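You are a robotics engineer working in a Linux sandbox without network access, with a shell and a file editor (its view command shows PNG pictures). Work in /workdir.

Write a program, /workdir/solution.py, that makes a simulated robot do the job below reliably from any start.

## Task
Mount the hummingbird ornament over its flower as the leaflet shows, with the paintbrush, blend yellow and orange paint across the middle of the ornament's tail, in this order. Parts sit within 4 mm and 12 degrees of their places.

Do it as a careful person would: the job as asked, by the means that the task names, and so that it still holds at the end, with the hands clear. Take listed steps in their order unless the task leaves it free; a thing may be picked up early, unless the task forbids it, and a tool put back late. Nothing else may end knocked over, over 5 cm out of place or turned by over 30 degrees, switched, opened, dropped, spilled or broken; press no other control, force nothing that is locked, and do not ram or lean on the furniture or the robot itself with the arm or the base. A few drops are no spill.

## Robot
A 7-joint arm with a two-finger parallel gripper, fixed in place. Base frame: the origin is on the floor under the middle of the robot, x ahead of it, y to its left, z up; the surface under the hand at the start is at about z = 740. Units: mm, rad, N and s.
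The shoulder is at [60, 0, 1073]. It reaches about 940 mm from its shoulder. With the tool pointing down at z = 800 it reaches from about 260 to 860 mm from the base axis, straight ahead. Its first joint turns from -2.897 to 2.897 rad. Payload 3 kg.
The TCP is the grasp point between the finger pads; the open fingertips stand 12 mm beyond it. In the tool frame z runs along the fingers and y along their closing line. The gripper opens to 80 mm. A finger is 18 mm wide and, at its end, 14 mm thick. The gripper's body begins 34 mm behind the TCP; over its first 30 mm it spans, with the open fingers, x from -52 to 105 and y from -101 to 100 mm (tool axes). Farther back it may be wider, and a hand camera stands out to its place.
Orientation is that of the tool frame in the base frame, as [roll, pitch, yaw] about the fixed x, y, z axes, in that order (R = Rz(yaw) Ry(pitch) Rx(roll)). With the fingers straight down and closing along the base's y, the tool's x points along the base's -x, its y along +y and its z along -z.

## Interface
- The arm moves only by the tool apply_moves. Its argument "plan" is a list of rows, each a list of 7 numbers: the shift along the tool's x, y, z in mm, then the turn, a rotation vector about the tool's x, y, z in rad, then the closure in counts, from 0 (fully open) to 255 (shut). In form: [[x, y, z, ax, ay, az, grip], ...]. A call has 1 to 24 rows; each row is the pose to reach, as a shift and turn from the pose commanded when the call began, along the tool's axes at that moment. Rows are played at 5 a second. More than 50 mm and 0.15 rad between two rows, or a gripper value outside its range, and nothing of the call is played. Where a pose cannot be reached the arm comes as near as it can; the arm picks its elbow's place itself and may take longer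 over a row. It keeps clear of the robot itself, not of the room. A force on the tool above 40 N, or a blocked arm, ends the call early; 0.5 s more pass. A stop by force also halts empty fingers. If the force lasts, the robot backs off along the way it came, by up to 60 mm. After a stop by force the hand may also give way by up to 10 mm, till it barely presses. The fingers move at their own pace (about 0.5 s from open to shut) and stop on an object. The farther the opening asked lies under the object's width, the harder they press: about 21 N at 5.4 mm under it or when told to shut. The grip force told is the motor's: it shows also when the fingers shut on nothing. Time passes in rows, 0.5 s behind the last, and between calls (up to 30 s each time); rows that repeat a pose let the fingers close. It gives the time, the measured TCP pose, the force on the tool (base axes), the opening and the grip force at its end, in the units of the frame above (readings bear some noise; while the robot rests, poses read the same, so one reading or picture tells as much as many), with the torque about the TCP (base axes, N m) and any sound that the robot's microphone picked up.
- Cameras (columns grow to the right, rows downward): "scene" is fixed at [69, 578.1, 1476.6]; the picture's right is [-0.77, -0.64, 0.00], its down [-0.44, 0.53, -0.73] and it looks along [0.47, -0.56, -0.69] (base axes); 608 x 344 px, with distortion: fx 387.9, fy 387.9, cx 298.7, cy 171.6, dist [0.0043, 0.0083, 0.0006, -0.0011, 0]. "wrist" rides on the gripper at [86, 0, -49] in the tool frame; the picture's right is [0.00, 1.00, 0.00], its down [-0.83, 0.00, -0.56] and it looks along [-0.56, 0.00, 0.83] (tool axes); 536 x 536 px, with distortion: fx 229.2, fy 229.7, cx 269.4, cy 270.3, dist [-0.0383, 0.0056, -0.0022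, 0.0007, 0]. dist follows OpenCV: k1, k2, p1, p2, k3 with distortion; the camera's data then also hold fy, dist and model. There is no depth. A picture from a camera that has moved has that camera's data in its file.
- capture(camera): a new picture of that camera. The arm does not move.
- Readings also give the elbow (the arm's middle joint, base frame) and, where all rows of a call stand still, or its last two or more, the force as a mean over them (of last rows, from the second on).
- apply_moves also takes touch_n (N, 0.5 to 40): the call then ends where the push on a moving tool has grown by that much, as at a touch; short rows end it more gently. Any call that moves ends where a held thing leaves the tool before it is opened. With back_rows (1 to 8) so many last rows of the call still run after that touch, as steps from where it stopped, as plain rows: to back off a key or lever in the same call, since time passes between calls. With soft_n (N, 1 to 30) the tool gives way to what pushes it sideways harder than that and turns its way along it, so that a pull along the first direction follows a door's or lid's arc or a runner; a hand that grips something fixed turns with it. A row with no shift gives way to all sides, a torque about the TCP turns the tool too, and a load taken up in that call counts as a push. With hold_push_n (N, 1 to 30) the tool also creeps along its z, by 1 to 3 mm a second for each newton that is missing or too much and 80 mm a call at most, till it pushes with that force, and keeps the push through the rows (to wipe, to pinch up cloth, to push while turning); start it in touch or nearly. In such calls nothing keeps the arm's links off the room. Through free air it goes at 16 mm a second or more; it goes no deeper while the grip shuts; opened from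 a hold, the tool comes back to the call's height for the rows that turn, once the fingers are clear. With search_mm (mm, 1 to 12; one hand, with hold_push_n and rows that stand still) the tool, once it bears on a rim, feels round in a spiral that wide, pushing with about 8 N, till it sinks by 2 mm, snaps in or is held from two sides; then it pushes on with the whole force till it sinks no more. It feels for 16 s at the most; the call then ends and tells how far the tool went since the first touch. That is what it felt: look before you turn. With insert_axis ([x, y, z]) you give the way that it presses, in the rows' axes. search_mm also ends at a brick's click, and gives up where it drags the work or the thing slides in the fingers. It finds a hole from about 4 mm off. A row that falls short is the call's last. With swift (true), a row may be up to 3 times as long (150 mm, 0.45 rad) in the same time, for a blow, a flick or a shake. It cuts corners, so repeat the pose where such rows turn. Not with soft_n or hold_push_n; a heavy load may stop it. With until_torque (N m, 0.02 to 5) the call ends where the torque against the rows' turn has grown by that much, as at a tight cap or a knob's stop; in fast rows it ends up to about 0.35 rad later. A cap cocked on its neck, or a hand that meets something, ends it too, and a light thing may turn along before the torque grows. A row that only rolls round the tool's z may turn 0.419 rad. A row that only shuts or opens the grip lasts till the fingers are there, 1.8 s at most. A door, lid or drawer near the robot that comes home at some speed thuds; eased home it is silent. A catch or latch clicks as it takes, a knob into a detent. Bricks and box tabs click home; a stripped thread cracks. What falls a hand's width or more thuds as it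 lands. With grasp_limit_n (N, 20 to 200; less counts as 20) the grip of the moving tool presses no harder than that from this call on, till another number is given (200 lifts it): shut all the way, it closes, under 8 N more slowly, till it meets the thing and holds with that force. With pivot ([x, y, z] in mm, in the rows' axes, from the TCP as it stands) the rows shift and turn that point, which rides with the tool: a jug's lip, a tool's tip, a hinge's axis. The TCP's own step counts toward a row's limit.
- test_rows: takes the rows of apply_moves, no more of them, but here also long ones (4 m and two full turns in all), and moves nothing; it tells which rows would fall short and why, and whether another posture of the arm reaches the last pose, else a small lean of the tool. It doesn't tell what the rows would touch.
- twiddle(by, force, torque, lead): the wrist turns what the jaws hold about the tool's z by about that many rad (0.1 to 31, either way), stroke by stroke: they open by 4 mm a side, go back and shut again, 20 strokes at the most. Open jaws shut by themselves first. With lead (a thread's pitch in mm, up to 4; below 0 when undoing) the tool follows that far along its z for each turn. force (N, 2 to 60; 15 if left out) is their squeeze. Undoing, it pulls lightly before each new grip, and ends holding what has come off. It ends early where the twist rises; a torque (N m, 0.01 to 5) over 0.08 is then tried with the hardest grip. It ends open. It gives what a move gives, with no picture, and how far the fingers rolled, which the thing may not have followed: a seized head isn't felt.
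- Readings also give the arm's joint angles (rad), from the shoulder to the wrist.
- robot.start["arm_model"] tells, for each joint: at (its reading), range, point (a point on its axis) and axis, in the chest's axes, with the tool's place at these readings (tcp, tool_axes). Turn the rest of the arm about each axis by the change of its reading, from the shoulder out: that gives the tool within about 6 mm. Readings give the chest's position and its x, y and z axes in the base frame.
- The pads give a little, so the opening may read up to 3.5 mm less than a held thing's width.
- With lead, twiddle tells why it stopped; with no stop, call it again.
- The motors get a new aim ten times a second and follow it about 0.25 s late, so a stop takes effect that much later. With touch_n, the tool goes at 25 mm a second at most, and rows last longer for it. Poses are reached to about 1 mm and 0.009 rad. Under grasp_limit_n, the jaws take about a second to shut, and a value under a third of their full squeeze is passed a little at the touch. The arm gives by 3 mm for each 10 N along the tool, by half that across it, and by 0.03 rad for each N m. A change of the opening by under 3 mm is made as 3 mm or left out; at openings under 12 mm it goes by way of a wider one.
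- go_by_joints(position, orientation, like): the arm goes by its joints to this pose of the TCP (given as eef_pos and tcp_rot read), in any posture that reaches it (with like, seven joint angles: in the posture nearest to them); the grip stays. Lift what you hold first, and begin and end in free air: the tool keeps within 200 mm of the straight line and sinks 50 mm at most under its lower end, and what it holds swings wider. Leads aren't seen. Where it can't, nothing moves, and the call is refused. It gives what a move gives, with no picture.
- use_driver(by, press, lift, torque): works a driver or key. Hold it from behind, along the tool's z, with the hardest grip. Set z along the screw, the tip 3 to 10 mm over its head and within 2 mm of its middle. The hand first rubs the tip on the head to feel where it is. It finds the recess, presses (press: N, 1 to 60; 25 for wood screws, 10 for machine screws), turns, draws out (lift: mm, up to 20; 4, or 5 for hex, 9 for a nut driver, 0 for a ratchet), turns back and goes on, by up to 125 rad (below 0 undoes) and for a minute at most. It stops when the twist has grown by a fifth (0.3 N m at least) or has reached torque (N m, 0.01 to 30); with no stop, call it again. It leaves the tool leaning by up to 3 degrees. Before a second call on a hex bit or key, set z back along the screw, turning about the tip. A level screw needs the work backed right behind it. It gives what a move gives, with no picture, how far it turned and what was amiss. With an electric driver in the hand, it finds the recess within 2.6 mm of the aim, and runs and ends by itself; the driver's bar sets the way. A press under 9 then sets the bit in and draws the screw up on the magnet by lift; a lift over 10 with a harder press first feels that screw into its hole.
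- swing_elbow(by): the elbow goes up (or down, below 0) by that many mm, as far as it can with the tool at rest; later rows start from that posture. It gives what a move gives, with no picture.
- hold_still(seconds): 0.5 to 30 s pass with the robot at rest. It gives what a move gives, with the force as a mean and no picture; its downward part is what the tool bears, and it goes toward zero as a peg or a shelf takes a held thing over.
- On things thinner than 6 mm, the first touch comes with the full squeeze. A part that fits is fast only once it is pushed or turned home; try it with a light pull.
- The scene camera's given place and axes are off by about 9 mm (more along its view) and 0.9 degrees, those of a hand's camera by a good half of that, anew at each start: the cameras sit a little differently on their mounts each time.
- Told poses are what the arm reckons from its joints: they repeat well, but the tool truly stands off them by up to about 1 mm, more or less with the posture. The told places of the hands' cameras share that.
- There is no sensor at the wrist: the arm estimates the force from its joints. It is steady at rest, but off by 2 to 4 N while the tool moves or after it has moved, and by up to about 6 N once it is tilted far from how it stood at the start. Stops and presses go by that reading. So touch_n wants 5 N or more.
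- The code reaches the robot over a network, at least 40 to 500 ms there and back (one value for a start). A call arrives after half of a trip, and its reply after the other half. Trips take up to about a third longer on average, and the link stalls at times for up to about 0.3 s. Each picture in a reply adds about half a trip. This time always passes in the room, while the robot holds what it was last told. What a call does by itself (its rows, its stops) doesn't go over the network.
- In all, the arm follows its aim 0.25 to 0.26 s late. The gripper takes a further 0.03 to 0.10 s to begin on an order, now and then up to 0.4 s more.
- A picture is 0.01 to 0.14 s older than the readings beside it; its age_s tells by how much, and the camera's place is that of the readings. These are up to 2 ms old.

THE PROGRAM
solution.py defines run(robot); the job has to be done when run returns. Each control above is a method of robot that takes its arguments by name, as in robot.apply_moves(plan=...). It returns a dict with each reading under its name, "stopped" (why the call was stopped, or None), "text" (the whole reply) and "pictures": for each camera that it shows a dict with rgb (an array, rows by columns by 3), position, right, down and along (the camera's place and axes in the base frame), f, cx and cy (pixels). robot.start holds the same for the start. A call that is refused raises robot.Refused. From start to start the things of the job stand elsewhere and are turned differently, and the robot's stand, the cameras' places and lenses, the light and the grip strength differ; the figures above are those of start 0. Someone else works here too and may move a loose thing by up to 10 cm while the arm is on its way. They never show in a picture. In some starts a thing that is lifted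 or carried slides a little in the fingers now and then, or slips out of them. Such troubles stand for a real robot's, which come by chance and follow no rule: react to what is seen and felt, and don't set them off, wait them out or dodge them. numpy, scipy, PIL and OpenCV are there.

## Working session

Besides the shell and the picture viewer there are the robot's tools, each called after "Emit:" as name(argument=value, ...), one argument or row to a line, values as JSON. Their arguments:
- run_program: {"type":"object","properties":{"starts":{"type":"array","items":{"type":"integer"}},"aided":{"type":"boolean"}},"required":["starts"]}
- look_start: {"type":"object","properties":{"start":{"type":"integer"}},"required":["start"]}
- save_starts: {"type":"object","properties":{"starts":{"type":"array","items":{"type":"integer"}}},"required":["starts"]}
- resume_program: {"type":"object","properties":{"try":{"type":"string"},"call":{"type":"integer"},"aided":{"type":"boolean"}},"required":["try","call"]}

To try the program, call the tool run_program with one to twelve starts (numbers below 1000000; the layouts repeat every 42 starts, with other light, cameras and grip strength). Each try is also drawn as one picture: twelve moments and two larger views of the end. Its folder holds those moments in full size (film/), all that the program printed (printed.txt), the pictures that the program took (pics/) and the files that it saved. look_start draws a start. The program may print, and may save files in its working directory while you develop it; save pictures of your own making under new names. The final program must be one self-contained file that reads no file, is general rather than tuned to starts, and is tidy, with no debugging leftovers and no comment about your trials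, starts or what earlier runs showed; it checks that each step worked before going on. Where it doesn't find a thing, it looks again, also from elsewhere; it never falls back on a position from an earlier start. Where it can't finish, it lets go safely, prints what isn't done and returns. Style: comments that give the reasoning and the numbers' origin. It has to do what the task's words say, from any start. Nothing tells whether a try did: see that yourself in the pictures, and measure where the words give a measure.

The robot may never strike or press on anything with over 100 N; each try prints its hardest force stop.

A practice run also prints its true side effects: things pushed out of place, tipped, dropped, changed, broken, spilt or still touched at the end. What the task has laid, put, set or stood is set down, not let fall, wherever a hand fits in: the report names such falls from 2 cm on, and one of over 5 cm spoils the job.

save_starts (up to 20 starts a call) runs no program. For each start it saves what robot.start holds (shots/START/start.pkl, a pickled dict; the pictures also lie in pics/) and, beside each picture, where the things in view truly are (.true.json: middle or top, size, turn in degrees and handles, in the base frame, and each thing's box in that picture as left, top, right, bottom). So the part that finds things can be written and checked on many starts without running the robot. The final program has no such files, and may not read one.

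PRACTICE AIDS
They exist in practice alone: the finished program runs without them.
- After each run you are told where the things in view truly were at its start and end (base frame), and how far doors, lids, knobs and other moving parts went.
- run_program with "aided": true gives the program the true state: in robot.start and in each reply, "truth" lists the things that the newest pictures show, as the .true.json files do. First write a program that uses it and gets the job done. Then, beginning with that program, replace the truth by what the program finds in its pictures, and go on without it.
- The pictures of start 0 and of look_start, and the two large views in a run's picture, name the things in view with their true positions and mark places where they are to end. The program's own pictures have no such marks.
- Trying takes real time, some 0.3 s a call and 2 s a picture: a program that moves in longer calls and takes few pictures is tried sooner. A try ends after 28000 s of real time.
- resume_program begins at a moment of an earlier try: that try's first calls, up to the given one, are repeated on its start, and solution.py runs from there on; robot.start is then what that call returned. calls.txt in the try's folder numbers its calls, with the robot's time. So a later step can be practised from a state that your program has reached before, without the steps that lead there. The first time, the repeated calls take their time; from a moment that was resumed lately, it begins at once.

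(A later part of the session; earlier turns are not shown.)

```bash
cd /workdir && cat src/75_job.py
```

```text
# ---------------------------------------------------------------------------------------------
# Looking for things
# ---------------------------------------------------------------------------------------------

class Finder:
    def __init__(self, robot):
        self.arm = Arm(robot)
        fixed = told_camera(robot.start["pictures"]["scene"])
        self.scene = Scene(fixed[:3, 3])
        # The hand may start beside the table, but the fixed camera is aimed at the work.
        self.work_azimuth = heading(apply(fixed, (TABLE - fixed[2, 3]) / fixed[2, 2] * Z) - SHOULDER)
        self.survey_offsets = itertools.cycle(np.array([0, 10, -5, 5, -10]) * DEG)
        self.held = self.grasp = self.grip = None       # grip: the held thing's pose in the tool frame
        self.lost_at = {}

    def room(self):
        points, gap = self.scene.cloud(), self.arm.gap
        load = (SHAPES[self.held], self.grip) if self.held else None
        return lambda T: clearance(T, gap, points, load)

    def go(self, T):
        self.arm.go(T, self.room())

    def load(self, view):
        return [(SHAPES[self.held], view.tool @ self.grip)] if self.held else []

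    def look(self):
        view = self.arm.look()
        if view.mount.calibrated:
            self.scene.watch(view, self.load(view))
        return view

    def look_aside(self, view):
        """Blanks the held thing out of a view that is to be searched for others."""
        for shape, T in self.load(view):
            view.unhidden()[cv2.dilate(view.silhouette(shape.pieces, T), np.ones((9, 9), np.uint8)) > 0] = 0
        return view

    def look_at(self, target, distance=170, tilt=10, side=0):
        """A picture from as near to the given distance and angles (degrees) as the arm gets."""
        outward, options = heading(target - SHOULDER), []
        for a, t, extra in itertools.product(range(-180, 180, 15), range(0, 80, 10), (0, 40, 90, 160)):
            T = self.arm.aimed_at(target, distance + extra, outward + a * DEG, t * DEG)
            options.append((abs(wrap((a - side) * DEG)) + abs(t - tilt) / 40 + extra / 80 + strain(T), T))
        room = self.room()
        for cost, T in sorted(options, key=lambda option: option[0]):
            if cost < 10 and room(T) > 22 and find_route(self.arm.pose, T, room):
                self.go(T)
                return self.look_aside(self.look())
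        raise Setback("no place to look from")

    def overview(self):
        """Pictures of the whole table from high above all things, each time from other places."""
        offset = next(self.survey_offsets)
        azimuth = self.work_azimuth + offset
        first = apply(shift(SHOULDER[0], 0, TABLE) @ turn(azimuth * Z), 470 * X)
        self.go(self.arm.aimed_at(first, 480, azimuth, 10 * DEG))
        views, visited = [self.look_aside(self.arm.look())], [first]
        while True:
            targets = [target for target in survey_targets(Evidence(views), offset)
                       if np.linalg.norm(visited - target[0], axis=1).min() > 60]
            if not targets:
                return views
            place, azimuth, tilt = min(targets, key=lambda t: np.linalg.norm(t[0] - visited[-1]))
            visited.append(place)
            T = self.arm.aimed_at(place, 420, azimuth, tilt)
            if self.room()(T) > 30:
                self.go(T)
                views.append(self.look_aside(self.arm.look()))

    def get_bearings(self):
        """Charts the table, calibrates the hand camera on the plinth, and charts it again."""
        scene, views = self.scene, self.overview()
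        scene.chart(views)
        for name in ("leaflet", "plinth"):
            if name not in scene.poses:
                raise Setback(f"the {name} is not to be seen")
        scene.add_wall()
        close = [self.look_at(scene.middle("plinth") + 10 * Z, *angles) for angles in [
            (220, 20, -60), (150, 10, -90), (150, 45, 0), (150, 10, 90), (160, 40, 60)]]
        T = scene.poses["plinth"]
        wide = [view for view in views
                if sample(view.unhidden(), view.project(apply(T, PLINTH.corners))).min() > 0.9]
        # From far to near, since the camera's error shifts the nearest pictures most.
        T, _ = calibrate(wide + close[:1], PLINTH, T)
        T, support = calibrate(wide + close, PLINTH, T)
        if support < 0.7:
            self.arm.mount.error = np.eye(4)
            raise Setback("the hand camera could not be calibrated")
        self.arm.mount.calibrated = True
        leaflet = scene.poses["leaflet"]
        scene.chart(views + close)
        scene.poses.setdefault("leaflet", leaflet)
        scene.note("plinth", T)

    def find(self, name):
        """Gets a thing's pose from close pictures: at its last place, then all over the table."""
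        scene, shape = self.scene, SHAPES[name]
        near = scene.middle(name) if name in scene.poses else self.lost_at.pop(name, None)
        for _ in range(3):
            views = []
            for tilt, side in [] if near is None else [(15, 0), (40, 60), (40, -60)]:
                views.append(self.look_at(near, 175, tilt, side))
                T, quality = self.refit(name, views)
                # A leaf on its back looks much like one the right way up, so both are tried.
                if quality < 0.8 or shape is LEAF:
                    T, quality = max((T, quality), scene.seek(name, views, near, 200), key=lambda e: e[1])
                if quality > GOOD:
                    near = apply(T, shape.middle)
                    # Height and tilt have to be triangulated.
                    if len(views) == 3 or (quality > 0.8 and (len(views) == 2 or name in ALWAYS_FLAT)):
                        scene.note(name, T)
                        return self.orient_post(views) if shape is POST else None
            T, quality = scene.seek(name, self.overview())
            near = apply(T, shape.middle) if quality > GOOD - 0.15 else None
        raise Setback(f"the {name} is not to be found")

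    def orient_post(self, views):
        """The post's outline is the same both ways round. So one of its ends is looked at: the
        socket in its top is darker than the wood round it by a factor of 1.8 or more."""
        T = self.scene.poses["post"]
        ends = sorted([T, T @ end_over_end(POST_LENGTH)], key=lambda E: E[:3, 2] @ (unit(T[:3, 3] - SHOULDER) - Z))
        for k in range(5):
            for view, (E, other) in itertools.product(views, (ends, ends[::-1])):
                inside = apply(E, grid([-1, 0, 1], [-1, 0, 1], POST_LENGTH))
                around = apply(E, border(4.8, 4.8, POST_LENGTH))
                if (unit(view.camera[:3, 3] - inside[4]) @ E[:3, 2] > 0.55
                        and in_sight(view, inside, self.scene.known("post")).all()):
                    light = [np.median(sample(chroma(view)[2].copy(), view.project(p))) for p in (inside, around)]
                    self.scene.poses["post"] = E if light[1] - light[0] > math.log(1.35) else other
                    return
            E = ends[k % 2]
            side = wrap(heading(-E[:3, 2]) - heading(E[:3, 3] - SHOULDER)) / DEG
            tilt = min(angle_between(E[:3, 2], Z) / DEG, 55 + 5 * k)
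            views = [self.look_at(apply(E, POST_LENGTH * Z), 150, tilt, side)]
        raise Setback("the ends of the post cannot be seen")

    @staticmethod
    def stands(name, T):
        return name in ALWAYS_FLAT or (name not in ("bird", "brush") and upright(T) and T[2, 3] < TABLE + 7)

    def refit(self, name, views):
        """Refines a known pose; one view cannot tell height and tilt, so it leaves them."""
        T = self.scene.poses.get(name)
        if T is None:
            return None, 0.0
        freedom = FLAT if len(views) == 1 or self.stands(name, T) else FREE
        return settle(Evidence(views, self.scene.known(name)), SHAPES[name], T, freedom, views)


# ---------------------------------------------------------------------------------------------
# Taking and putting down. A use is a function that gives the cost of a grasp for the step that
# follows the taking; inf where that grasp will not do.
# ---------------------------------------------------------------------------------------------

class Handler(Finder):
    def fetch(self, name, use):
        """Takes a thing in a way that suits the use. Where it lies so that no such grasp is to be
        had, it is first put down nearer, or nearer to upright."""
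        for _ in range(5):
            self.find(name)
            options = self.grasp_options(name)
            best, choice = 10, None
            for cost, grasp in options:
                if cost < best and (total := cost + use(grasp)) < best:
                    best, choice = total, grasp
            if choice is not None:
                return self.take(name, choice)
            if options:
                self.move(name, options, use)
            else:
                self.make_room(name)
        raise Setback(f"the {name} cannot be held as it has to be")

    def grasp_options(self, name, *ignored):
        """The grasps that can be had of a thing as it lies, (cost, grasp), the cheapest first."""
        T, shape, points = self.scene.poses[name], SHAPES[name], self.scene.cloud(name, *ignored)
        options = [(grasp.cost + pose_cost(T @ entry(grasp), grasp, points), grasp)
                   for grasp in grasps_of(shape) + makeshift_grasps_of(shape)]
        return sorted((option for option in options if option[0] < math.inf), key=lambda option: option[0])

    def move(self, name, options, use):
        grasp, T = self.plan_resting(name, options, use)
        self.take(name, grasp)
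        self.put_down(T)

    def make_room(self, name):
        """Moves away another of the loose parts, if that is what keeps the hand from a thing."""
        for other in SEATS:
            if other in self.scene.poses and other not in self.scene.mounted + [name] and self.grasp_options(name, other):
                self.find(other)
                return self.move(other, self.grasp_options(other), lambda grasp: 0.0)
        raise Setback(f"the hand cannot get at the {name}")

    def free_places(self, name, count=3):
        """Clear places on the table where the arm is nimble, the nearest to the plinth first."""
        scene = self.scene
        places = grid(range(-700, 701, 25), range(-700, 701, 25), TABLE)
        radius = np.linalg.norm((places - SHOULDER)[:, :2], axis=1)
        keep = (np.abs(radius - 520) < 140) & scene.on_table(places, 110) & (np.abs(np.arctan2(
            places[:, 1], places[:, 0])) < 110 * DEG)
        places, radius = places[keep], radius[keep]
        room = KDTree(scene.cloud(name)[:, :2]).query(places[:, :2])[0] - SHAPES[name].radius
        costs = (np.linalg.norm(places - scene.poses["plinth"][:3, 3], axis=1) / 5 + np.abs(radius - 520) / 3
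                 - np.minimum(room, 110) + 1000 * (room < 20))
        chosen = []
        for _ in range(count):
            chosen.append(places[costs.argmin()])
            costs[np.linalg.norm(places - chosen[-1], axis=1) < 100] = math.inf
        return chosen

    def plan_resting(self, name, options, use):
        """Picks one of the options (cost, grasp), and a pose on the table to put the thing in.
        Best is one from which it can be taken for the use; else it should end nearer upright."""
        shape, points, places = SHAPES[name], self.scene.cloud(name), self.free_places(name)
        useful = ([grasp for grasp in grasps_of(shape) if grasp.cost < 1 and use(grasp) < 10]
                  or [grasp for grasp in grasps_of(shape) if grasp.cost >= 1 and use(grasp) < 10])
        plans = []
        for stance in stances_of(shape):
            holds = list(itertools.islice((option for option in options
                                           if fits_over_table(stance.pose @ option[1].tool, option[1])), 12))
            if holds:
                onward = [grasp for grasp in useful if fits_over_table(stance.rest @ grasp.tool, grasp)]
                lean = 1 - stance.rest[2, 2]
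                cost = 0.3 * stance.fall + (lean if onward else 6 + 10 * lean)
                foreseen = onward[::1 + len(onward) // 12] if stance.fall < 0.1 else []
                plans.append((cost, stance.pose, holds, foreseen))
        best, choice = math.inf, None
        for least, start, holds, onward in sorted(plans, key=lambda plan: plan[0]):
            for place, yaw in itertools.product(places, YAWS[::3]):
                if least + holds[0][0] + 0.8 >= best:
                    break
                T = shift(*place[:2]) @ yaw @ start
                cost, grasp = min(((least + cost + pose_cost(T @ grasp.tool, grasp, points), grasp)
                                   for cost, grasp in holds), key=lambda option: option[0])
                if onward and cost < best:
                    cost += min([5] + [pose_cost(T @ other.tool, other, points) for other in onward])
                if cost < best:
                    best, choice = cost, (grasp, T)
        if choice is None:
            raise Setback(f"no way to move the {name}")
        return choice

    def take(self, name, grasp):
        arm, scene = self.arm, self.scene
        planned = scene.poses[name]
        arm.set_gap(grasp.opening)
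        self.go(planned @ entry(grasp) @ shift(z=-APPROACH))
        view = self.look()
        T, quality = self.refit(name, [view])
        distance, angle = difference(T, planned)
        if quality < GOOD - 0.1 or distance > 8 or angle > 12 * DEG:
            raise Setback(f"the {name} is not where it was")
        scene.note(name, T)
        goal = scene.poses[name] @ entry(grasp)
        way = line(view.tool, goal @ shift(z=-30), 8) + line(goal @ shift(z=-30), goal, 3)
        arm.play(way, view.tool, touch_n=8)
        if difference(arm.pose, goal)[0] > 3:
            arm.slide(arm.pose @ shift(z=-30))
            raise Setback(f"the fingers met something on their way to the {name}")
        # Closing centres the part between the pads and lines it up with them; the rest of the
        # arm's error stays in the grip.
        error = inverse(goal) @ arm.look().tool
        arm.set_gap(0, grasp_limit_n=GRIP_FORCE)
        self.grip = inverse(grasp.tool @ shift(error[0, 3], 0, error[2, 3]) @ turn(rotvec(error)[1] * Y))
        self.held, self.grasp = name, grasp
        del scene.poses[name]
        if not max(grasp.width - 5, EMPTY) < arm.gap < grasp.width + 3.5:
            self.let_go()
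            raise Setback(f"the fingers did not close on the {name}")
        self.lift(20)

    def lift(self, guided):
        """Straight up: slowly over the length that a seat may guide it, then till it is clear."""
        start, room = self.arm.pose, self.room()
        top = next((h for h in range(int(guided) + 20, 100, 10) if room(shift(z=h) @ start) > 10), guided + 20)
        slow_end = shift(z=guided) @ start
        if not self.arm.play(line(start, slow_end, 3) + line(slow_end, shift(z=top) @ start, 8)):
            raise Setback(f"the {self.held} did not come up")

    def check_grip(self, view, height=None):
        """Sees how the held thing sits in the fingers now."""
        if self.arm.gap < EMPTY:
            raise Setback(f"the {self.held} has slipped out")
        kind = HeldBrush if self.held == "brush" else HeldPart
        grip, quality = kind(view, SHAPES[self.held], self.grip, self.scene.known()).fit(height)
        if quality < 0.45:
            raise Regrip(f"the {self.held} is not as it should be in the fingers")
        self.grip = grip

    def put_down(self, T):
        """Lowers the held thing into a pose till it touches, and lets go."""
        arm = self.arm
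        self.go(shift(z=30) @ T @ inverse(self.grip))
        view = self.look()
        try:
            self.check_grip(view)
        except Regrip:
            pass        # however it sits, the touch ends the way down
        goal = T @ inverse(self.grip)
        if height_of(HAND_BOXES, goal) < 2:
            goal = shift(z=-30) @ view.tool
        # The way ends 3 mm low, or where the fingertips would meet the table.
        low = shift(z=-min(3.0, height_of(finger_boxes(self.grasp.opening), goal) - 0.5)) @ goal
        over = shift(z=12) @ low
        arm.play(line(view.tool, over, 4) + line(over, low, 1), view.tool, touch_n=5.5)
        self.let_go()

    def lay_aside(self, use):
        name = self.held
        self.put_down(self.plan_resting(name, [(0.0, self.present_grasp())], use)[1])

    def present_grasp(self):
        return self.grasp._replace(tool=inverse(self.grip))

    def let_go(self):
        """Opens the fingers and draws the hand back along them."""
        arm = self.arm
        self.scene.note(self.held, arm.pose @ self.grip)
        self.held = None
        arm.set_gap(self.grasp.opening)
        start = arm.pose
        arm.play(line(start, start @ shift(z=-20), 4) + line(start @ shift(z=-20), start @ shift(z=-APPROACH), 9),
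                 touch_n=12)

    def take_stock(self):
        """After a setback: if the fingers are empty, the thing lies somewhere below them."""
        self.arm.wait()
        if self.held and self.arm.gap < EMPTY:
            self.lost_at[self.held] = np.r_[(self.arm.pose @ self.grip)[:2, 3], TABLE]
            self.held = None
        if self.room()(self.arm.pose) < 10:
            self.arm.slide(shift(z=25) @ self.arm.pose, 4, touch_n=10)
```

```bash
cd /workdir && cat src/85_paint.py src/90_run.py
```

```text
# ---------------------------------------------------------------------------------------------
# Painting. A stroke takes 1 to 2 N, less than the arm can feel. But at that force the brush
# pivots between the pads, so it is pressed past the surface by more than any error, square to
# its length: its tip then stays put, and cannot press any harder.
# ---------------------------------------------------------------------------------------------

# A face has z as its normal. That of the tail lies in its middle, with x towards the body.
TAIL_FACE = shift(-25.5, 1, 36.5) @ turn(18 * DEG * Y)
DISH_FLOOR = 2.4
BRISTLES, BRISTLE_RADIUS = BRUSH_TIP - 4.7 * X, 3.5     # they touch things like a ball of this size
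LEAD = 2.8      # their point lays the paint this far ahead of where they touch
HANDLE = Shape([rings((-89.2, 4), (60, 4), sides=8)[:, [2, 0, 1]]])
PRESS = 4.0     # 2.5 mm are taken up by the give of pads and bird; the rest covers the errors
# The tail is a fan 21 mm wide whose middle third is 9 mm long; paint spreads 1.5 mm round a
# stroke, with a soft edge of 2 mm more. The strokes lie side by side and follow the feathers,
# since strokes from side to side would twist the bird on its peg. The outer feathers are shorter.
# Yellow leads at the tip's end and orange at the body's, and in between the two are mixed.
LANES = (0, -3, 3, -6, 6, -8.5, 8.5)
STROKES = {colour: np.array([((start + 0.04 * y * y, y), (start + 7.2, 0.93 * y)) for y in LANES])
           for colour, start in [("yellow", -4.3), ("orange", -3.7)]}
# The hue, (green - blue) / (red - blue), is the same in glare and shade. The bare tail has about
# 0.47. A coat of yellow raises it, and one of orange on the yellow lowers it, by so much.
HUE_STEPS = {"yellow": 0.2, "orange": -0.15}

# attitude: the brush's. aside: the hand's step from touching the face to seeing it past the brush.
Setup = collections.namedtuple("Setup", "face attitude aside")


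def hues(view, colour, face):
    """The hues at eight spots along each of a colour's strokes, [spot, lane], a little in from
    the tail's edge. Bare or painted, the tail is warm in colour; spots that are not give nan."""
    starts, ends = np.swapaxes(STROKES[colour] * (0.9, 0.88), 0, 1)
    pixels = view.project(apply(face, np.linspace(starts, ends, 8) @ [X, Y]))
    red, green, blue = np.moveaxis(sample(view.image, pixels), -1, 0)
    return np.where(sample(colour_map(view, "warm"), pixels) > 0.5, (green - blue) / np.maximum(red - blue, 10), np.nan)


class Painter(Assembler):
    def __init__(self, robot):
        super().__init__(robot)
        self.brush_home = None
        self.painted = []
        self.hues_before = {}

    def brush_at(self, setup, point=(0, 0), depth=0.0):
        """The tool's pose for painting a point of a face: just touching it, or pressed deeper."""
        touch = apply(setup.face, (*(point - LEAD * self.ahead(setup)), BRISTLE_RADIUS))
        return pose(touch) @ setup.attitude @ shift(*-BRISTLES - depth * Z) @ inverse(rolled(self.grip, -Y))

    @staticmethod
    def ahead(setup):
        """The way along the face that the brush points."""
        return unit((setup.attitude[:3, 0] @ setup.face[:3, :3])[:2])

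    def step_aside(self, setup, room):
        """The step to a free place for seeing a face, or None. It goes up and to one side, and as
        far forward as keeps the face off the picture's edge, which is 50 degrees from its middle."""
        T, forward, options = self.brush_at(setup), unit(setup.attitude[:3, 0] * (1, 1, 0)), []
        for far, high, side in itertools.product((0, 8, 16), (18, 26), (15, -15)):
            step = far * forward + high * Z + side * T[:3, 1]
            off = angle_between(apply(inverse(pose(step) @ T @ self.arm.mount.told), setup.face[:3, 3]), Z)
            least = min(map(room, line(shift(z=18) @ T, pose(step) @ T, 8)))
            if least > 6:
                options.append((max(off / DEG, 38) + (far + high) / 8 - min(least, 15) / 4, step))
        return min(options, key=lambda option: option[0], default=(0, None))[1]

    def hover_over(self, face):
        """Takes the brush to above a face and returns the setup: best along the face's x, where
        no feather lies under the ferrule, and slanted to it by about 35 degrees."""
        points, present, options = self.scene.cloud(), posture(self.arm.pose), []
        for yaw, pitch in itertools.product(YAWS, (25, 32, 40, 48, 56)):
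            setup = Setup(face, yaw @ turn(pitch * DEG * Y), None)
            T, slant = self.brush_at(setup), angle_between(setup.attitude[:3, 0], face[:3, 2]) - 90 * DEG
            if slant > 22 * DEG and strain(T) < 10:
                way = 0.0 if present is None else np.abs(posture(T)[0] - present[0]).max()
                options.append((strain(T) + 3 * abs(slant - 35 * DEG) + 1.5 * abs(self.ahead(setup)[1]) + 0.1 * way, setup, T))
        room = self.room()
        for _, setup, T in sorted(options, key=lambda option: option[0]):
            # The strokes reach 8 mm to either side.
            if (all(clearance(T @ shift(y=y), self.arm.gap, points, (HANDLE, self.grip)) > 4 for y in (0, -8, 8))
                    and all(room(shift(z=z) @ T) > 8 for z in (18, 29))):
                aside = self.step_aside(setup, room)
                if aside is not None and find_route(self.arm.pose, shift(z=40) @ T, room):
                    self.go(shift(z=40) @ T)
                    return setup._replace(aside=aside)
        raise Regrip("the brush cannot get there as it is held")

    def guide(self, stops):
        """Moves through (pose, step) pairs, and backs off from anything that is felt."""
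        way, last = [], self.arm.pose
        for T, step in stops:
            way, last = way + line(last, T, step), T
        if not self.arm.play(way, touch_n=10):
            self.arm.slide(shift(z=20) @ self.arm.pose, 4)
            raise Setback("the brush met something")

    def peek(self, setup):
        """A picture of a face from aside, which also tells how the brush now sits in the fingers."""
        T = self.brush_at(setup)
        self.guide([(shift(z=18) @ T, 5), (pose(setup.aside) @ T, 5)])
        view = self.look()
        self.check_grip(view)
        return view

    def stroke(self, setup, ends, depth):
        """One stroke between two points of a face. The brush is drawn, since pushed it would jam.
        It rests a row at both ends, as the arm cuts corners."""
        start, end = sorted(ends, key=lambda point: -point @ self.ahead(setup))
        self.guide([(self.brush_at(setup, point, down), step) for point, down, step in [
            (start, -8, 5), (start, depth, 1.5), (start, depth, 1), (end, depth, 1.5), (end, depth, 1), (end, -8, 3)]])

    def dip(self, colour):
        """Draws the brush through the middle of a puddle, till its bristles show that colour."""
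        setup = self.hover_over(self.scene.poses["dish"] @ shift(*PAINTS[colour], DISH_FLOOR))
        around = grid(range(-18, 19, 2), range(-18, 19, 2), 1)
        seen = Evidence([self.look_aside(self.peek(setup))]).at(colour, apply(setup.face, around))
        if seen.sum() < 30:     # of some 80 points that a puddle covers
            self.find("dish")
            raise Setback(f"the {colour} paint was not where it had been")
        middle, ahead = np.average(around, 0, seen)[:2], self.ahead(setup)
        for extra in (0, 1.5, 3):
            self.stroke(setup, [middle + 3 * ahead, middle], PRESS + extra)
            view = self.peek(setup)
            bristles = apply(view.tool @ self.grip, grid(range(79, 87), [-0.7, 0, 0.7], 1))
            if sample(colour_map(view, colour), view.project(bristles)).mean() > 0.4:
                return
        raise Setback(f"the brush does not take up the {colour} paint")

    def measure_bird(self):
        """The bird may sit some degrees askew, which moves its tail; so it is seen from two sides."""
        self.confirm_all()
        views = [self.look_at(apply(self.seat_pose("bird"), (-15, 0, 36)), 130, *angles) for angles in [(10, 0), (45, 90)]]
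        T, support = self.sight("bird", views, self.seat_pose("bird"), (0.7, 0.7, 1.5, 0.04, 0.04, 0.12), [0.1 * np.eye(6)[5]])
        if support < 0.5:
            raise Setback("the bird could not be measured")
        self.scene.poses["bird"] = T

    def peek_at_tail(self, colour, setup):
        """The share of a full coat of this colour that each spot has; nan where it is not seen."""
        now = hues(self.peek(setup), colour, setup.face)
        if np.isnan(now).mean() > 0.6:
            self.measure_bird()
            raise Setback("the bird was not where it had been")
        return (now - self.hues_before.setdefault(colour, now)) / HUE_STEPS[colour]

    def lay_coat(self, colour, repeat):
        """Strokes the lanes that are not seen to be covered, and returns how many stay thin. With
        each repeat they go deeper, longer and, as the tail falls away to its sides, farther out."""
        self.dip(colour)
        setup = self.hover_over(self.scene.poses["bird"] @ TAIL_FACE)
        wanting = np.sum(self.peek_at_tail(colour, setup) >= 0.5, axis=0) < 6
        for k, ends in enumerate(STROKES[colour][wanting] * (1 + 0.15 * repeat, 1 + 0.08 * repeat)):
            # The brush stays pivoted, so each stroke goes a little deeper.
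            self.stroke(setup, ends, PRESS + 0.7 * repeat + 0.3 * k)
        return np.sum(np.sum(self.peek_at_tail(colour, setup) < 0.5, axis=0) > 2)

    def paint(self, colour):
        if self.held is None:
            self.measure_bird()
            self.find("dish")
            self.fetch("brush", self.painting_use)
        try:
            # A lane that stays thin after a repeat is one seen over the tail's edge.
            covered = any(self.lay_coat(colour, repeat) <= repeat for repeat in range(3))
        except Regrip:
            self.lay_aside(self.painting_use)
            raise
        if not covered:
            self.measure_bird()
            raise Setback(f"the {colour} paint does not cover the tail")
        self.painted.append(colour)

    def painting_use(self, grasp):
        """Best is a grasp that also serves to put the brush back."""
        return math.inf if grasp.cost >= MOVING_ONLY else min(self.returning_use(grasp), 4.0)

    def returning_use(self, grasp):
        return 0.0 if self.brush_home is None else self.brush_place(grasp)[0]

    def brush_place(self, grasp):
        """The cost of putting the brush back with a grasp, and the pose for it: its own place or,
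        if the ornament now keeps the hand from that, one well within 5 cm and 30 degrees of it."""
        points, best = self.scene.cloud("brush"), (math.inf, None)
        for (x, y, yaw), z in itertools.product([(0, 0, 0), (0, -8, 0), (0, 8, 0), (0, -20, 0), (0, 20, 0), (-20, 0, 0),
                                                 (20, 0, 0), (0, 0, -15), (0, 0, 15)], (0, 6)):
            cost, T = math.hypot(x, y, yaw) / 8 + z / 5, shift(z=z) @ self.brush_home @ shift(x, y) @ turn(yaw * DEG * Z)
            if cost < best[0]:
                best = min(best, (cost + pose_cost(T @ grasp.tool, grasp, points, 0.5), T), key=lambda option: option[0])
        return best

    def take(self, name, grasp):
        T = self.scene.poses[name]
        super().take(name, grasp)
        if name == "brush" and self.brush_home is None:
            self.brush_home = T

    def mount(self, name):
        if self.held == "brush":
            self.put_brush_back()
        super().mount(name)

    def put_brush_back(self):
        if self.held is None:
            self.fetch("brush", self.returning_use)
        cost, T = self.brush_place(self.present_grasp())
        if cost == math.inf:
            self.lay_aside(self.returning_use)
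            raise Setback("the brush cannot be put back as it is held")
        self.put_down(T)
        self.find("brush")
        distance, angle = difference(self.scene.poses["brush"], self.brush_home)
        if distance > 42 or angle > 25 * DEG:
            raise Setback("the brush has rolled away from its place")
        self.brush_home = None


# ---------------------------------------------------------------------------------------------
# The job
# ---------------------------------------------------------------------------------------------

PATIENCE = 10       # setbacks that one step may have


class Job(Painter):
    def wanting(self):
        """What is still to be done, in its order, as {description: step}."""
        steps = {} if self.arm.mount.calibrated else {"find the things": self.get_bearings}
        for name in SEATS:
            if name not in self.scene.mounted:
                steps[f"mount the {name}"] = functools.partial(self.mount, name)
        for colour in STROKES:
            if colour not in self.painted:
                steps[f"paint the tail {colour}"] = functools.partial(self.paint, colour)
        if self.brush_home is not None:
            steps["put the brush back"] = self.put_brush_back
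        steps["check the ornament"] = self.inspect
        return steps

    def inspect(self):
        self.confirm_all()
        self.stand_clear()

    def stand_clear(self):
        self.look_at(self.scene.middle("plinth"), 380, 20)

    def work(self):
        """Takes the steps till the last has succeeded (True) or one has failed too often."""
        setbacks = collections.Counter()
        while max(setbacks.values(), default=0) < PATIENCE:
            description, step = next(iter(self.wanting().items()))
            trouble = self.attempt(step)
            if trouble is not None:
                print(f"Could not {description}: {trouble}.")
                setbacks[description] += 1
                self.attempt(self.take_stock)
            elif step == self.inspect:
                return True
        return False

    @staticmethod
    def attempt(step):
        """Returns what went wrong, if anything. Nothing may end the program with a part in hand."""
        try:
            step()
        except Exception as trouble:
            return trouble
        return None

    def set_down_anyhow(self):
        """Over a free place, if the arm gets there, and down till something is felt."""
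        self.attempt(lambda: self.go(pose(self.free_places(self.held)[0] + 200 * Z, self.arm.pose[:3, :3])))
        self.arm.slide(shift(z=TABLE - self.arm.pose[2, 3]) @ self.arm.pose, 3, touch_n=6)
        self.let_go()

    def give_up(self):
        """Puts down what is held, in the best way that works, and takes the hand away."""
        for way in [self.put_brush_back] * (self.held == "brush") + [
                lambda: self.lay_aside(lambda grasp: 0.0), self.set_down_anyhow]:
            if self.held is not None:
                self.attempt(way)
        self.attempt(self.stand_clear)


def run(robot):
    job = Job(robot)
    if job.work():
        print("The ornament is mounted and its tail painted.")
    else:
        job.give_up()
        print("Not done:", "; ".join(job.wanting()))
```

```bash
cd /workdir && cat src/30_vision.py src/40_shapes.py
```

```text
# ---------------------------------------------------------------------------------------------
# Pictures
# ---------------------------------------------------------------------------------------------

class Mount:
    """Where a camera is said to sit on the hand, and how it truly stands off that place."""

    def __init__(self, told):
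        self.told = told
        self.error = np.eye(4)
        self.calibrated = False
        self.table_colour = None


def told_camera(picture):
    axes = np.c_[picture["right"], picture["down"], picture["along"]]
    return pose(picture["position"], Rotation.from_matrix(axes).as_matrix())


class View:
    """One picture with its camera. gap is the fingers' opening; None for the fixed camera."""

    def __init__(self, picture, mount, gap=None):
        self.rgb = np.asarray(picture["rgb"])
        self.image = cv2.GaussianBlur(self.rgb.astype(np.float32), (0, 0), 0.6)
        self.told, self.mount, self.gap = told_camera(picture), mount, gap
        self.focal = np.array([picture["f"], picture.get("fy", picture["f"])])
        self.centre = np.array([picture["cx"], picture["cy"]])
        self.dist = np.array(picture.get("dist", np.zeros(5)), float)
        self.maps = {}

    @property
    def camera(self):
        return self.told @ self.mount.error

    @property
    def tool(self):
        """The tool's pose; the camera's told place is steadier than the eef_pos reading."""
        return self.told @ inverse(self.mount.told)

    def project(self, points, camera=None):
        local = apply(inverse(self.camera if camera is None else camera), points)
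        flat = np.clip(local[..., :2] / np.maximum(local[..., 2:], 1.0), -1.9, 1.9)
        x, y = flat[..., 0], flat[..., 1]
        k1, k2, p1, p2, k3 = self.dist
        r = x * x + y * y
        radial = 1 + r * (k1 + r * (k2 + r * k3))
        return np.stack([x * radial + 2 * p1 * x * y + p2 * (r + 2 * x * x),
                         y * radial + p1 * (r + 2 * y * y) + 2 * p2 * x * y],
                        -1) * self.focal + self.centre

    def rays(self, pixels):
        K = np.array([[self.focal[0], 0, self.centre[0]], [0, self.focal[1], self.centre[1]], Z])
        flat = cv2.undistortPoints(np.asarray(pixels, float).reshape(-1, 1, 2), K, self.dist)[:, 0]
        return unit(np.c_[flat, np.ones(len(flat))] @ self.camera[:3, :3].T)

    def on_plane(self, pixels, z):
        rays, origin = self.rays(pixels), self.camera[:3, 3]
        return origin + rays * ((z - origin[2]) / np.minimum(rays[:, 2], -1e-3))[:, None]

    def silhouette(self, pieces, T):
        mask = np.zeros(self.rgb.shape[:2], np.uint8)
        for piece in pieces:
            hull = cv2.convexHull(np.round(16 * self.project(apply(T, piece))).astype(np.int32))
            cv2.fillConvexPoly(mask, hull, 1, shift=4)
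        return mask

    def unhidden(self):
        """1 where the picture shows the room rather than the hand."""
        key = ("unhidden", self.mount.calibrated)
        if key not in self.maps:
            hidden = np.zeros(self.rgb.shape[:2], np.uint8)
            if self.gap is not None:
                boxes = np.array(finger_boxes(self.gap), float)
                corners = boxes[:, :1] + CORNER_BITS * (boxes[:, 1:] - boxes[:, :1])
                hidden = self.silhouette(corners, self.tool)
                # The edge of the gripper's body runs across the foot of the picture.
                edge = self.project(apply(self.tool, [(17, y, -34.5) for y in range(-60, 61, 20)]))
                rows, columns = np.ogrid[:len(hidden), :len(hidden[0])]
                hidden[rows > np.interp(columns, *edge.T)] = 1
                # An uncalibrated camera may be 10 mm off, 25 px at the fingers' distance.
                width = 5 if self.mount.calibrated else 51
                hidden = cv2.dilate(hidden, np.ones((width, width), np.uint8))
            hidden[:3] = hidden[-3:] = hidden[:, :3] = hidden[:, -3:] = 1
            self.maps[key] = 1.0 - hidden.astype(np.float32)
        return self.maps[key]


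def sample(image, pixels, method=cv2.INTER_LINEAR):
    """The image's values at pixels of any shape (..., 2); zero outside."""
    flat = np.asarray(pixels, np.float32).reshape(-1, 2)
    padded = np.resize(flat, (len(flat) // 1024 + 1, 1024, 2))      # remap wants a 2-D grid
    values = cv2.remap(image, padded, None, method).reshape((-1,) + image.shape[2:])
    return values[:len(flat)].reshape(np.shape(pixels)[:-1] + image.shape[2:])


# ---------------------------------------------------------------------------------------------
# Fitting shapes to pictures. A shape is a union of convex pieces, so its outline in a picture
# is made of the pieces' convex hulls; marks are flat openings in its top faces.
# ---------------------------------------------------------------------------------------------

def rim(pixels, points, spacing):
    """Points along the convex hull of a projected piece, with the outward normals there."""
    order = cv2.convexHull(pixels.astype(np.float32), returnPoints=False)[:, 0]
    after = np.roll(order, -1)
    edges = pixels[after] - pixels[order]
    lengths = np.linalg.norm(edges, axis=1) + 1e-9
    ends = np.cumsum(lengths)
    along = np.arange(spacing / 2, ends[-1], spacing)
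    k = np.searchsorted(ends, along)
    share = (1 - (ends[k] - along) / lengths[k])[:, None]
    normals = unit(np.c_[edges[:, 1], -edges[:, 0]])
    return (points[order[k]] * (1 - share) + points[after[k]] * share, normals[k],
            (normals, (normals * pixels[order]).sum(1)))


def contour(view, pieces, T, spacing=2.0):
    """Points of the pieces' joint silhouette (in their frame), its normals in the picture, and
    the number of each point's piece."""
    rims = [rim(view.project(apply(T, piece)), piece, spacing) for piece in pieces]
    owner = np.concatenate([np.full(len(r[0]), k) for k, r in enumerate(rims)])
    points, normals = np.vstack([r[0] for r in rims]), np.vstack([r[1] for r in rims])
    outside = view.project(apply(T, points)) + 1.5 * normals
    keep = np.ones(len(points), bool)
    for k, (_, _, (sides, offsets)) in enumerate(rims):
        keep &= (owner == k) | ((outside @ sides.T - offsets).max(1) > 0)
    return points[keep], normals[keep], owner[keep]


def in_sight(view, points, hidden_by=()):
    """Which points neither the hand nor one of the things (shape, pose) in hidden_by covers."""
    seen = sample(view.unhidden(), view.project(points)) > 0.99
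    for shape, T in hidden_by:
        seen &= ~shape.hides(T, view.camera[:3, 3], points)
    return seen


def marks_in_view(view, shape, T, spacing=2.0):
    """Points on the marks that face the camera, and their normals in the picture."""
    eye = apply(inverse(T), view.camera[:3, 3])
    rims = [rim(view.project(apply(T, mark)), mark, spacing)
            for mark in shape.marks if unit(eye - mark.mean(0))[2] > 0.3]
    return np.vstack([np.empty((0, 3))] + [r[0] for r in rims]), np.vstack([np.empty((0, 2))] + [r[1] for r in rims])


def outline(view, shape, T, hidden_by=(), spacing=2.0):
    """The points of silhouette and marks that are in sight, and their normals in the picture."""
    points, normals, owner = contour(view, shape.pieces, T, spacing)
    marks, mark_normals = marks_in_view(view, shape, T, spacing / 2)
    points = np.vstack([points[owner < shape.outlined], marks])
    normals = np.vstack([normals[owner < shape.outlined], mark_normals])
    seen = in_sight(view, apply(T, points), hidden_by)
    return points[seen], normals[seen]


def find_edges(view, pixels, normals, reach):
    """How far along each normal the strongest nearby colour step lies, and whether there is one."""
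    steps = np.arange(-reach - 1, reach + 1.01, 0.25)
    lines = pixels[:, None] + steps[:, None] * normals[:, None]
    across = (normals[:, ::-1] * (1, -1))[:, None]
    profile = sum(sample(view.image, lines + k * across, cv2.INTER_CUBIC) for k in (-0.8, 0, 0.8)) / 3
    slope = np.linalg.norm(profile[:, 4:] - profile[:, :-4], axis=2)
    steps = steps[2:-2]
    peaks = (slope[:, 2:-2] >= slope[:, 1:-3]) & (slope[:, 2:-2] > slope[:, 3:-1])
    nearness = np.exp(-0.5 * (steps[2:-2] / (0.8 * reach)) ** 2)
    best = 2 + np.argmax(np.sqrt(slope[:, 2:-2]) * peaks * nearness, axis=1)
    rows = np.arange(len(pixels))
    left, top, right = (slope[rows, best + k] for k in (-2, 0, 2))
    vertex = np.clip(0.5 * (left - right) / np.minimum(left - 2 * top + right, -1e-6), -1, 1)
    # Grain alone gives slopes of up to about 3 grey levels a pixel.
    return steps[best] + 0.5 * vertex, peaks[rows, best - 2] & (top > 4)


def twist(x):
    return shift(*x[:3]) @ turn(x[3:6])


def adjust(sightings, place, spread, reaches, x=None, also=lambda x: ()):
    """Gauss-Newton fit of parameters to the edges seen, held to zero by their spread.

    sightings lists (view, shape, hidden_by); place(x) gives each one's shape and camera pose.
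    also(x) gives further misfits, scaled like pixels.
    Returns the parameters and the share of the outline that has an edge within a pixel."""
    spread = np.asarray(spread, float)
    free = np.flatnonzero(spread)
    x = np.zeros(len(spread)) if x is None else np.array(x, float)
    support = 0.0
    for reach in reaches:
        marks, count = [], 0
        for (view, shape, hidden_by), (T, camera) in zip(sightings, place(x)):
            points, normals = outline(view, shape, T, hidden_by)
            pixels = view.project(apply(T, points), camera)
            offsets, found = find_edges(view, pixels, normals, reach)
            marks.append((view, points[found], normals[found], ((pixels * normals).sum(1) + offsets)[found]))
            count += len(points)
        edges = sum(len(m[1]) for m in marks)
        if edges < 12:
            return x, 0.0

        def misfit(x):
            return np.concatenate([(view.project(apply(T, points), camera) * normals).sum(1) - seen
                                   for (view, points, normals, seen), (T, camera) in zip(marks, place(x))]
                                  + [also(x)])

        residual = misfit(x)
        jacobian = np.stack([(misfit(x + 1e-4 * np.eye(len(x))[k]) - residual) / 1e-4 for k in free], 1)
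        step = np.zeros(len(free))
        for _ in range(6):
            # Cauchy weights. Neighbouring points share their errors, so each counts as 1.5 px.
            weight = 1 / (1 + ((residual + jacobian @ step) / (0.25 * reach)) ** 2) / 1.5 ** 2
            weight[edges:] = 1 / 1.5 ** 2
            step = -np.linalg.solve((jacobian.T * weight) @ jacobian + np.diag(spread[free] ** -2),
                                    (jacobian.T * weight) @ residual + x[free] / spread[free] ** 2)
        x[free] += step
        support = np.sum(np.abs(residual + jacobian @ step)[:edges] < 1.0) / count
    return x, support


def fit(views, shape, T, spread, about=None, hidden_by=(), reaches=(5, 4, 3, 2, 2), start=None, height=None):
    """Refines a pose. spread: how far it may shift along and turn about the axes of `about`
    (by default the base's axes at the shape's origin); zero holds that freedom fixed.
    start is a first guess of that change, and height one that a touch has told for the origin."""
    about = pose(T[:3, 3]) if about is None else about
    local = inverse(about) @ T

    def place(x):
        return [(about @ twist(x) @ local, view.camera) for view in views]

    def touch(x):
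        return [] if height is None else [((about @ twist(x) @ local)[2, 3] - height) / 0.15]

    x, support = adjust([(view, shape, hidden_by) for view in views], place, spread, reaches, start, touch)
    return about @ twist(x) @ local, support


def calibrate(views, shape, T):
    """Fits the hand camera's true place, together with a known shape standing on the table.

    Each view also gets a small freedom of its own, for the arm's posture-dependent error."""
    mount = views[0].mount
    spread = [6, 6, 10, DEG, DEG, DEG] + [20, 20, 0.4, 0, 0, 0.2]
    spread += [0.3, 0.3, 0.3, 0.08 * DEG, 0.08 * DEG, 0.08 * DEG] * len(views)
    before = mount.error

    def place(x):
        return [(T @ twist(x[6:12]), view.told @ before @ twist(x) @ twist(x[12 + 6 * k:]))
                for k, view in enumerate(views)]

    x, support = adjust([(view, shape, ()) for view in views], place, spread, (12, 9, 6, 4, 3, 2, 2))
    mount.error = before @ twist(x)
    return T @ twist(x[6:12]), support


# ---------------------------------------------------------------------------------------------
# The things' shapes, measured from close pictures of the hand camera. Each has its origin in
# the middle of its foot, but for the brush, whose origin is its middle.
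# ---------------------------------------------------------------------------------------------

def square(x, y, half_x, half_y, z):
    return np.array([(x + i * half_x, y + j * half_y, z)
                     for i, j in [(1, 1), (-1, 1), (-1, -1), (1, -1)]], float)


def box(half_x, half_y, low, high):
    return np.vstack([square(0, 0, half_x, half_y, low), square(0, 0, half_x, half_y, high)])


def grid(xs, ys, zs):
    return np.stack(np.meshgrid(xs, ys, zs, indexing="ij"), -1).reshape(-1, 3).astype(float)


def border(half_x, half_y, z):
    return np.vstack([grid(np.linspace(-half_x, half_x, 9), [-half_y, half_y], z),
                      grid([-half_x, half_x], np.linspace(-half_y, half_y, 8)[1:-1], z)])


def rings(*sections, sides=24):
    """A solid of revolution about z from (height, radius) pairs."""
    angles = np.arange(sides) * 2 * math.pi / sides
    return np.vstack([np.c_[r * np.cos(angles), r * np.sin(angles), np.full(sides, z)]
                      for z, r in sections])


def balls(*spheres):
    """Points on spheres (x, y, z, radius), whose convex hull is a rounded solid."""
    k = np.arange(60) + 0.5
    z = 1 - 2 * k / len(k)
    ball = np.c_[np.sqrt(1 - z * z) * np.cos(2.39996 * k), np.sqrt(1 - z * z) * np.sin(2.39996 * k), z]
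    return np.vstack([np.add(s[:3], s[3] * ball) for s in spheres])


def end_over_end(length):
    return shift(z=length) @ turn(math.pi * X)


def thinned(points, spacing):
    return points[np.unique(np.round(points / spacing), axis=0, return_index=True)[1]]


class Shape:
    """Convex pieces, marks (outlines on faces that look along +z) and colour patches.

    A patch is (colour class, points, weight); one of negative weight lies just outside the
    thing, where its colour has to end. The first patch has the thing's main colour. outlined
    limits the fitted outline to so many of the pieces. solids are the pieces as they are felt,
    where that differs from their looks."""

    def __init__(self, pieces, marks=(), patches=(), spacing=5.0, outlined=None, solids=None):
        self.pieces = [piece[ConvexHull(piece).vertices] for piece in pieces]
        self.solids = solids or self.pieces
        self.marks, self.patches, self.outlined = marks, patches, outlined or len(pieces)
        self.colour = patches[0][0] if patches else None
        self.corners = np.vstack(self.pieces)
        self.boxes = np.array([(piece.min(0), piece.max(0)) for piece in self.pieces])
        self.middle = (self.corners.min(0) + self.corners.max(0)) / 2
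        self.radius = np.linalg.norm(self.corners - self.middle, axis=1).max()
        self.planes, cloud = [], [self.corners]
        for piece in self.pieces:
            hull = ConvexHull(piece)
            self.planes.append(hull.equations)
            for triangle in piece[hull.simplices]:
                longest = np.linalg.norm(triangle - np.roll(triangle, 1, 0), axis=1).max()
                n = math.ceil(1.5 * longest / spacing)
                i, j = np.triu_indices(n + 1)
                cloud.append(np.c_[i, j - i, n - j] @ triangle / n)
        self.cloud = thinned(np.vstack(cloud), spacing)

    def hides(self, T, eye, points):
        """Which lines of sight from the eye to the points pass through the shape, or graze it."""
        eye, sight = apply(inverse(T), eye), (points - eye) @ T[:3, :3]
        length = np.linalg.norm(sight, axis=1)
        hidden = np.zeros(len(points), bool)
        if (np.linalg.norm(np.cross(sight, self.middle - eye), axis=1) > (self.radius + 2) * length).all():
            return hidden
        for planes in self.planes:
            rate = sight @ planes[:, :3].T + 1e-9
            crossing = (1.0 - planes[:, :3] @ eye - planes[:, 3]) / rate
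            entry = np.where(rate < 0, crossing, 0).max(1)
            # The last 3 mm do not count, so that a thing is not hidden by what it stands on.
            hidden |= entry < np.minimum(np.where(rate > 0, crossing, 1).min(1), 1 - 3 / length)
        return hidden


PLINTH_TOP, POST_LENGTH, STEM_LENGTH, LEAF_HEIGHT = 20.0, 90.0, 68.0, 13.0
POST_HOLE, STEM_HOLE = (-35.0, 5.0), (31.0, -8.0)
PLINTH = Shape(
    [box(79.7, 44.7, 0, PLINTH_TOP)],
    [square(*POST_HOLE, 7.45, 7.45, PLINTH_TOP), square(*STEM_HOLE, 4.4, 4.4, PLINTH_TOP),
     square(0, 0, 79.7, 44.7, PLINTH_TOP)],
    [("slate", np.vstack([border(76, 41, PLINTH_TOP), border(55, 25, PLINTH_TOP)]), 1.0),
     ("slate", border(88, 53, PLINTH_TOP / 2), -0.6),
     ("black", np.vstack([square(*POST_HOLE, 4.5, 4.5, PLINTH_TOP), (*STEM_HOLE, PLINTH_TOP)]), 0.2)],
    spacing=8)

# The drying block holds post and stem upright at the start, in holes 14 mm deep.
BLOCK_TOP, POST_IN_BLOCK, STEM_IN_BLOCK = 18.0, shift(25, 0, 4), shift(75, 0, 4)
BLOCK = Shape(
    [box(100, 30, 0, BLOCK_TOP)], [square(0, 0, 100, 30, BLOCK_TOP)],
    [("pine", np.vstack([border(96, 26, BLOCK_TOP), border(60, 14, BLOCK_TOP)]), 1.0),
     ("pine", border(108, 38, 9), -0.6)], spacing=8)
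POST = Shape(
    [box(6.85, 6.85, 0, POST_LENGTH)],
    [square(0, 0, 2.8, 2.8, POST_LENGTH), square(0, 0, 6.75, 6.75, POST_LENGTH)],
    [("oak", grid([-5, 5], [-5, 5], np.linspace(3, 88, 10)), 1.0),
     ("warm", grid([-5, 5], [-5, 5], [30, 60, POST_LENGTH]), 0.3)], spacing=4)
STEM = Shape(
    [box(3.85, 3.85, 0, STEM_LENGTH)], [square(0, 0, 3.8, 3.8, STEM_LENGTH)],
    [("green", grid([-2.5, 2.5], [-2.5, 2.5], np.linspace(2, 66, 10)), 1.0)], spacing=4)

BLADE = np.array([(x, side * y, z) for side in (1, -1) for z in (0, 3.3) for x, y in [
    (8, 3.9), (11, 8.7), (15, 11.9), (20, 13.8), (25, 14.3), (31, 12.8), (37, 9.9), (50, 0.2)]])
LEAF = Shape(
    [rings((0, 10), (11.6, 10), (LEAF_HEIGHT, 8.5)), BLADE], [square(0, 0, 4.4, 4.4, LEAF_HEIGHT)],
    [("green", np.vstack([rings((2, 8.5), (11, 8), sides=8), 0.85 * BLADE[8:24] + (4, 0, 0)]), 1.0)],
    spacing=4, solids=[box(8, 8, 0, LEAF_HEIGHT), BLADE])

PETAL = np.array([(23.3, 0, 30.8), (0, 0, 15), (0, 0, 18), (10, 0, 15)] + [
    (x, side * y, z) for side in (1, -1) for x, y, z in [(22.1, 2.7, 30.8), (17.5, 7.2, 30.8), (9.2, 3.8, 15)]])
FLOWER = Shape(
    [rings((0, 10.9), (15, 10.9))] + [apply(turn(k * 45 * DEG * Z), PETAL) for k in range(8)],
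    [balls((0, 0, 23.7, 4.9))],
    [("red", rings((2, 9), (12, 9), (24, 14), (30, 18), (30, 21.5), sides=8), 1.0),
     ("yellow", square(0, 0, 2, 2, 24), 0.1)], spacing=4)

# The bird flies along +x; its origin is the lower end of its peg.
RIGHT_WING = [(9.1, -6.7, 33.5, 1.2), (14.0, -14.6, 41.6, 1.3), (15.7, -19.5, 45.4, 1.3),
              (20.1, -43.9, 66.1, 0.6), (3.3, -37.4, 61.3, 1.0), (-3.6, -31.8, 56.1, 1.2),
              (-8.7, -15.7, 41.7, 1.0), (-5.0, -5.7, 33.2, 1.0)]
LEFT_WING = [(8.5, 8.2, 33.3, 1.8), (14.5, 17.1, 41.2, 1.2), (16.4, 22.1, 44.1, 1.0),
             (18.3, 47.1, 59.3, 1.0), (2.8, 41.8, 56.7, 0.6), (-4.1, 35.1, 52.2, 1.1),
             (-9.3, 17.4, 39.9, 0.8), (-6.3, 7.2, 33.8, 0.8)]
TAIL = [(-16.7, 6.5, 32.0, 1.5), (-13.3, -6.6, 31.8, 0.8), (-23.3, 10.0, 34.2, 1.2),
        (-25.7, -10.2, 35.5, 0.6), (-34.9, 2.4, 38.9, 0.8), (-31.0, -5.0, 36.8, 0.8)]
WING_POINTS = np.vstack([0.8 * np.array(wing)[:, :3] + 0.2 * np.mean(wing, 0)[:3]
                         for wing in (RIGHT_WING, LEFT_WING)])
BIRD = Shape(
    [balls((1.1, 0.1, 26.9, 11.9), (14.7, -0.1, 29.6, 9.4), (-11.5, 0.8, 30.5, 6.7)),
     balls((19.8, 0.2, 31.3, 9.4), (12.3, -0.2, 28.8, 9.4), (36.5, -3.5, 30.0, 0.9)),
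     balls((33.2, -0.7, 29.2, 0.9), (56.6, -13.0, 27.6, 0.7)),
     balls(*RIGHT_WING), balls(*LEFT_WING), balls(*TAIL),
     balls((-31.8, 1.8, 37.2, 2.5), (-37.5, 2.4, 39.2, 1.3)), box(2.4, 2.4, 0, 18)], [],
    [("thing", np.vstack([WING_POINTS, np.array(TAIL)[:, :3] * (1, 0.7, 1), grid(0, 0, [3, 7, 11, 19]),
                          grid([-8, 4, 14], [-5, 5], [25, 33]), [(17, -41, 63.5), (16, 44, 57.5)]]), 1.0),
     ("dark", np.array([(22, 0, 33), (26, 0, 31), (31, -1, 30), (6, -34, 58), (0, -28, 53), (12, -38, 61),
                        (5, 37, 53), (-1, 30, 48), (11, 41, 56)], float), 0.4),
     ("warm", np.array([(-22, -4, 34), (-22, 5, 34), (-28, 0, 36), (-33, 2, 38), (0, 0, 4), (0, 0, 9)], float), 0.3)],
    spacing=4)

PAINTS = {"yellow": (-36, -17), "orange": (-30, 27), "blue": (7, 39), "green": (30, 7)}
DISH = Shape(
    [rings((0, 60.5), (9, 62.5))], [],
    [("dish", rings((3, 10), (7, 57), sides=16), 1.0), ("dish", rings((5, 70)), -0.6)]
    + [(name, square(*place, 3, 3, 3), 0.15) for name, place in PAINTS.items()], spacing=8)
# The fingers may reach into it: a rim, and a floor with paint on it.
DISH.cloud = np.vstack([rings((0, 60.5), (5, 58), (9, 60), (9, 62.5), sides=90),
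                        rings(*[(4, r) for r in range(6, 58, 7)], sides=48)])
REST = Shape(
    [box(45, 20, 0, 20)], [],
    [("pine", np.vstack([border(40, 16, 6), grid([-41, 41], [-15, 15], 18)]), 1.0),
     ("pine", border(55, 30, 6), -0.6)], spacing=8)

# The brush lies along x with its bristles at +x. These are flat, so that their width in a
# picture depends on the brush's roll and is no guide to their distance.
BRUSH_TIP = np.array([89.5, 0.0, 0.0])
BRUSH = Shape(
    [rings((-89.2, 2.2), (-60, 3.4), (-30, 4.2), (10, 5.0), (40, 4.5), (52, 4.2), sides=16)[:, [2, 0, 1]],
     rings((52, 4.2), (BRUSH_TIP[0], 4.2), sides=8)[:, [2, 0, 1]]],
    [grid(x, np.linspace(-2.5, 2.5, 5), z) for x, z in [(40.2, 4.2), (75.9, 2.5), (BRUSH_TIP[0], 0)]],     # ferrule and tip
    [("blue", grid(np.linspace(-86, 39, 20), [-1.5, 1.5], 0), 1.0),
     ("warm", grid(np.linspace(46, 87, 8), [-1.5, 1.5], 0), 0.4)], spacing=4, outlined=1)

# The leaflet is a card that leans back on a folded leg; its face looks along -y.
LEAFLET_FACE = grid([-203, -190, -170, -140, -50, 50, 140, 170, 190, 203], 0, [8, 30, 70, 130])
LEAFLET = Shape(
    [np.vstack([grid([-210, 210], [-96, -92], 0), grid([-210, 210], [42, 46], 265)]),
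     np.vstack([grid([-210, 210], [-60, 97], 0), grid([-210, 210], 10, 170)])], [],
    [("paper", LEAFLET_FACE @ [X, Y, (0, 0.52, 1)] - 95 * Y, 1.0),
     ("table", grid(np.linspace(-210, 210, 9), [-103, -115], 0), 0.6),
     ("table", grid([-270, -245, -228, -217, 217, 228, 245, 270], [-95, -85], 0), 0.6)], spacing=14)
```

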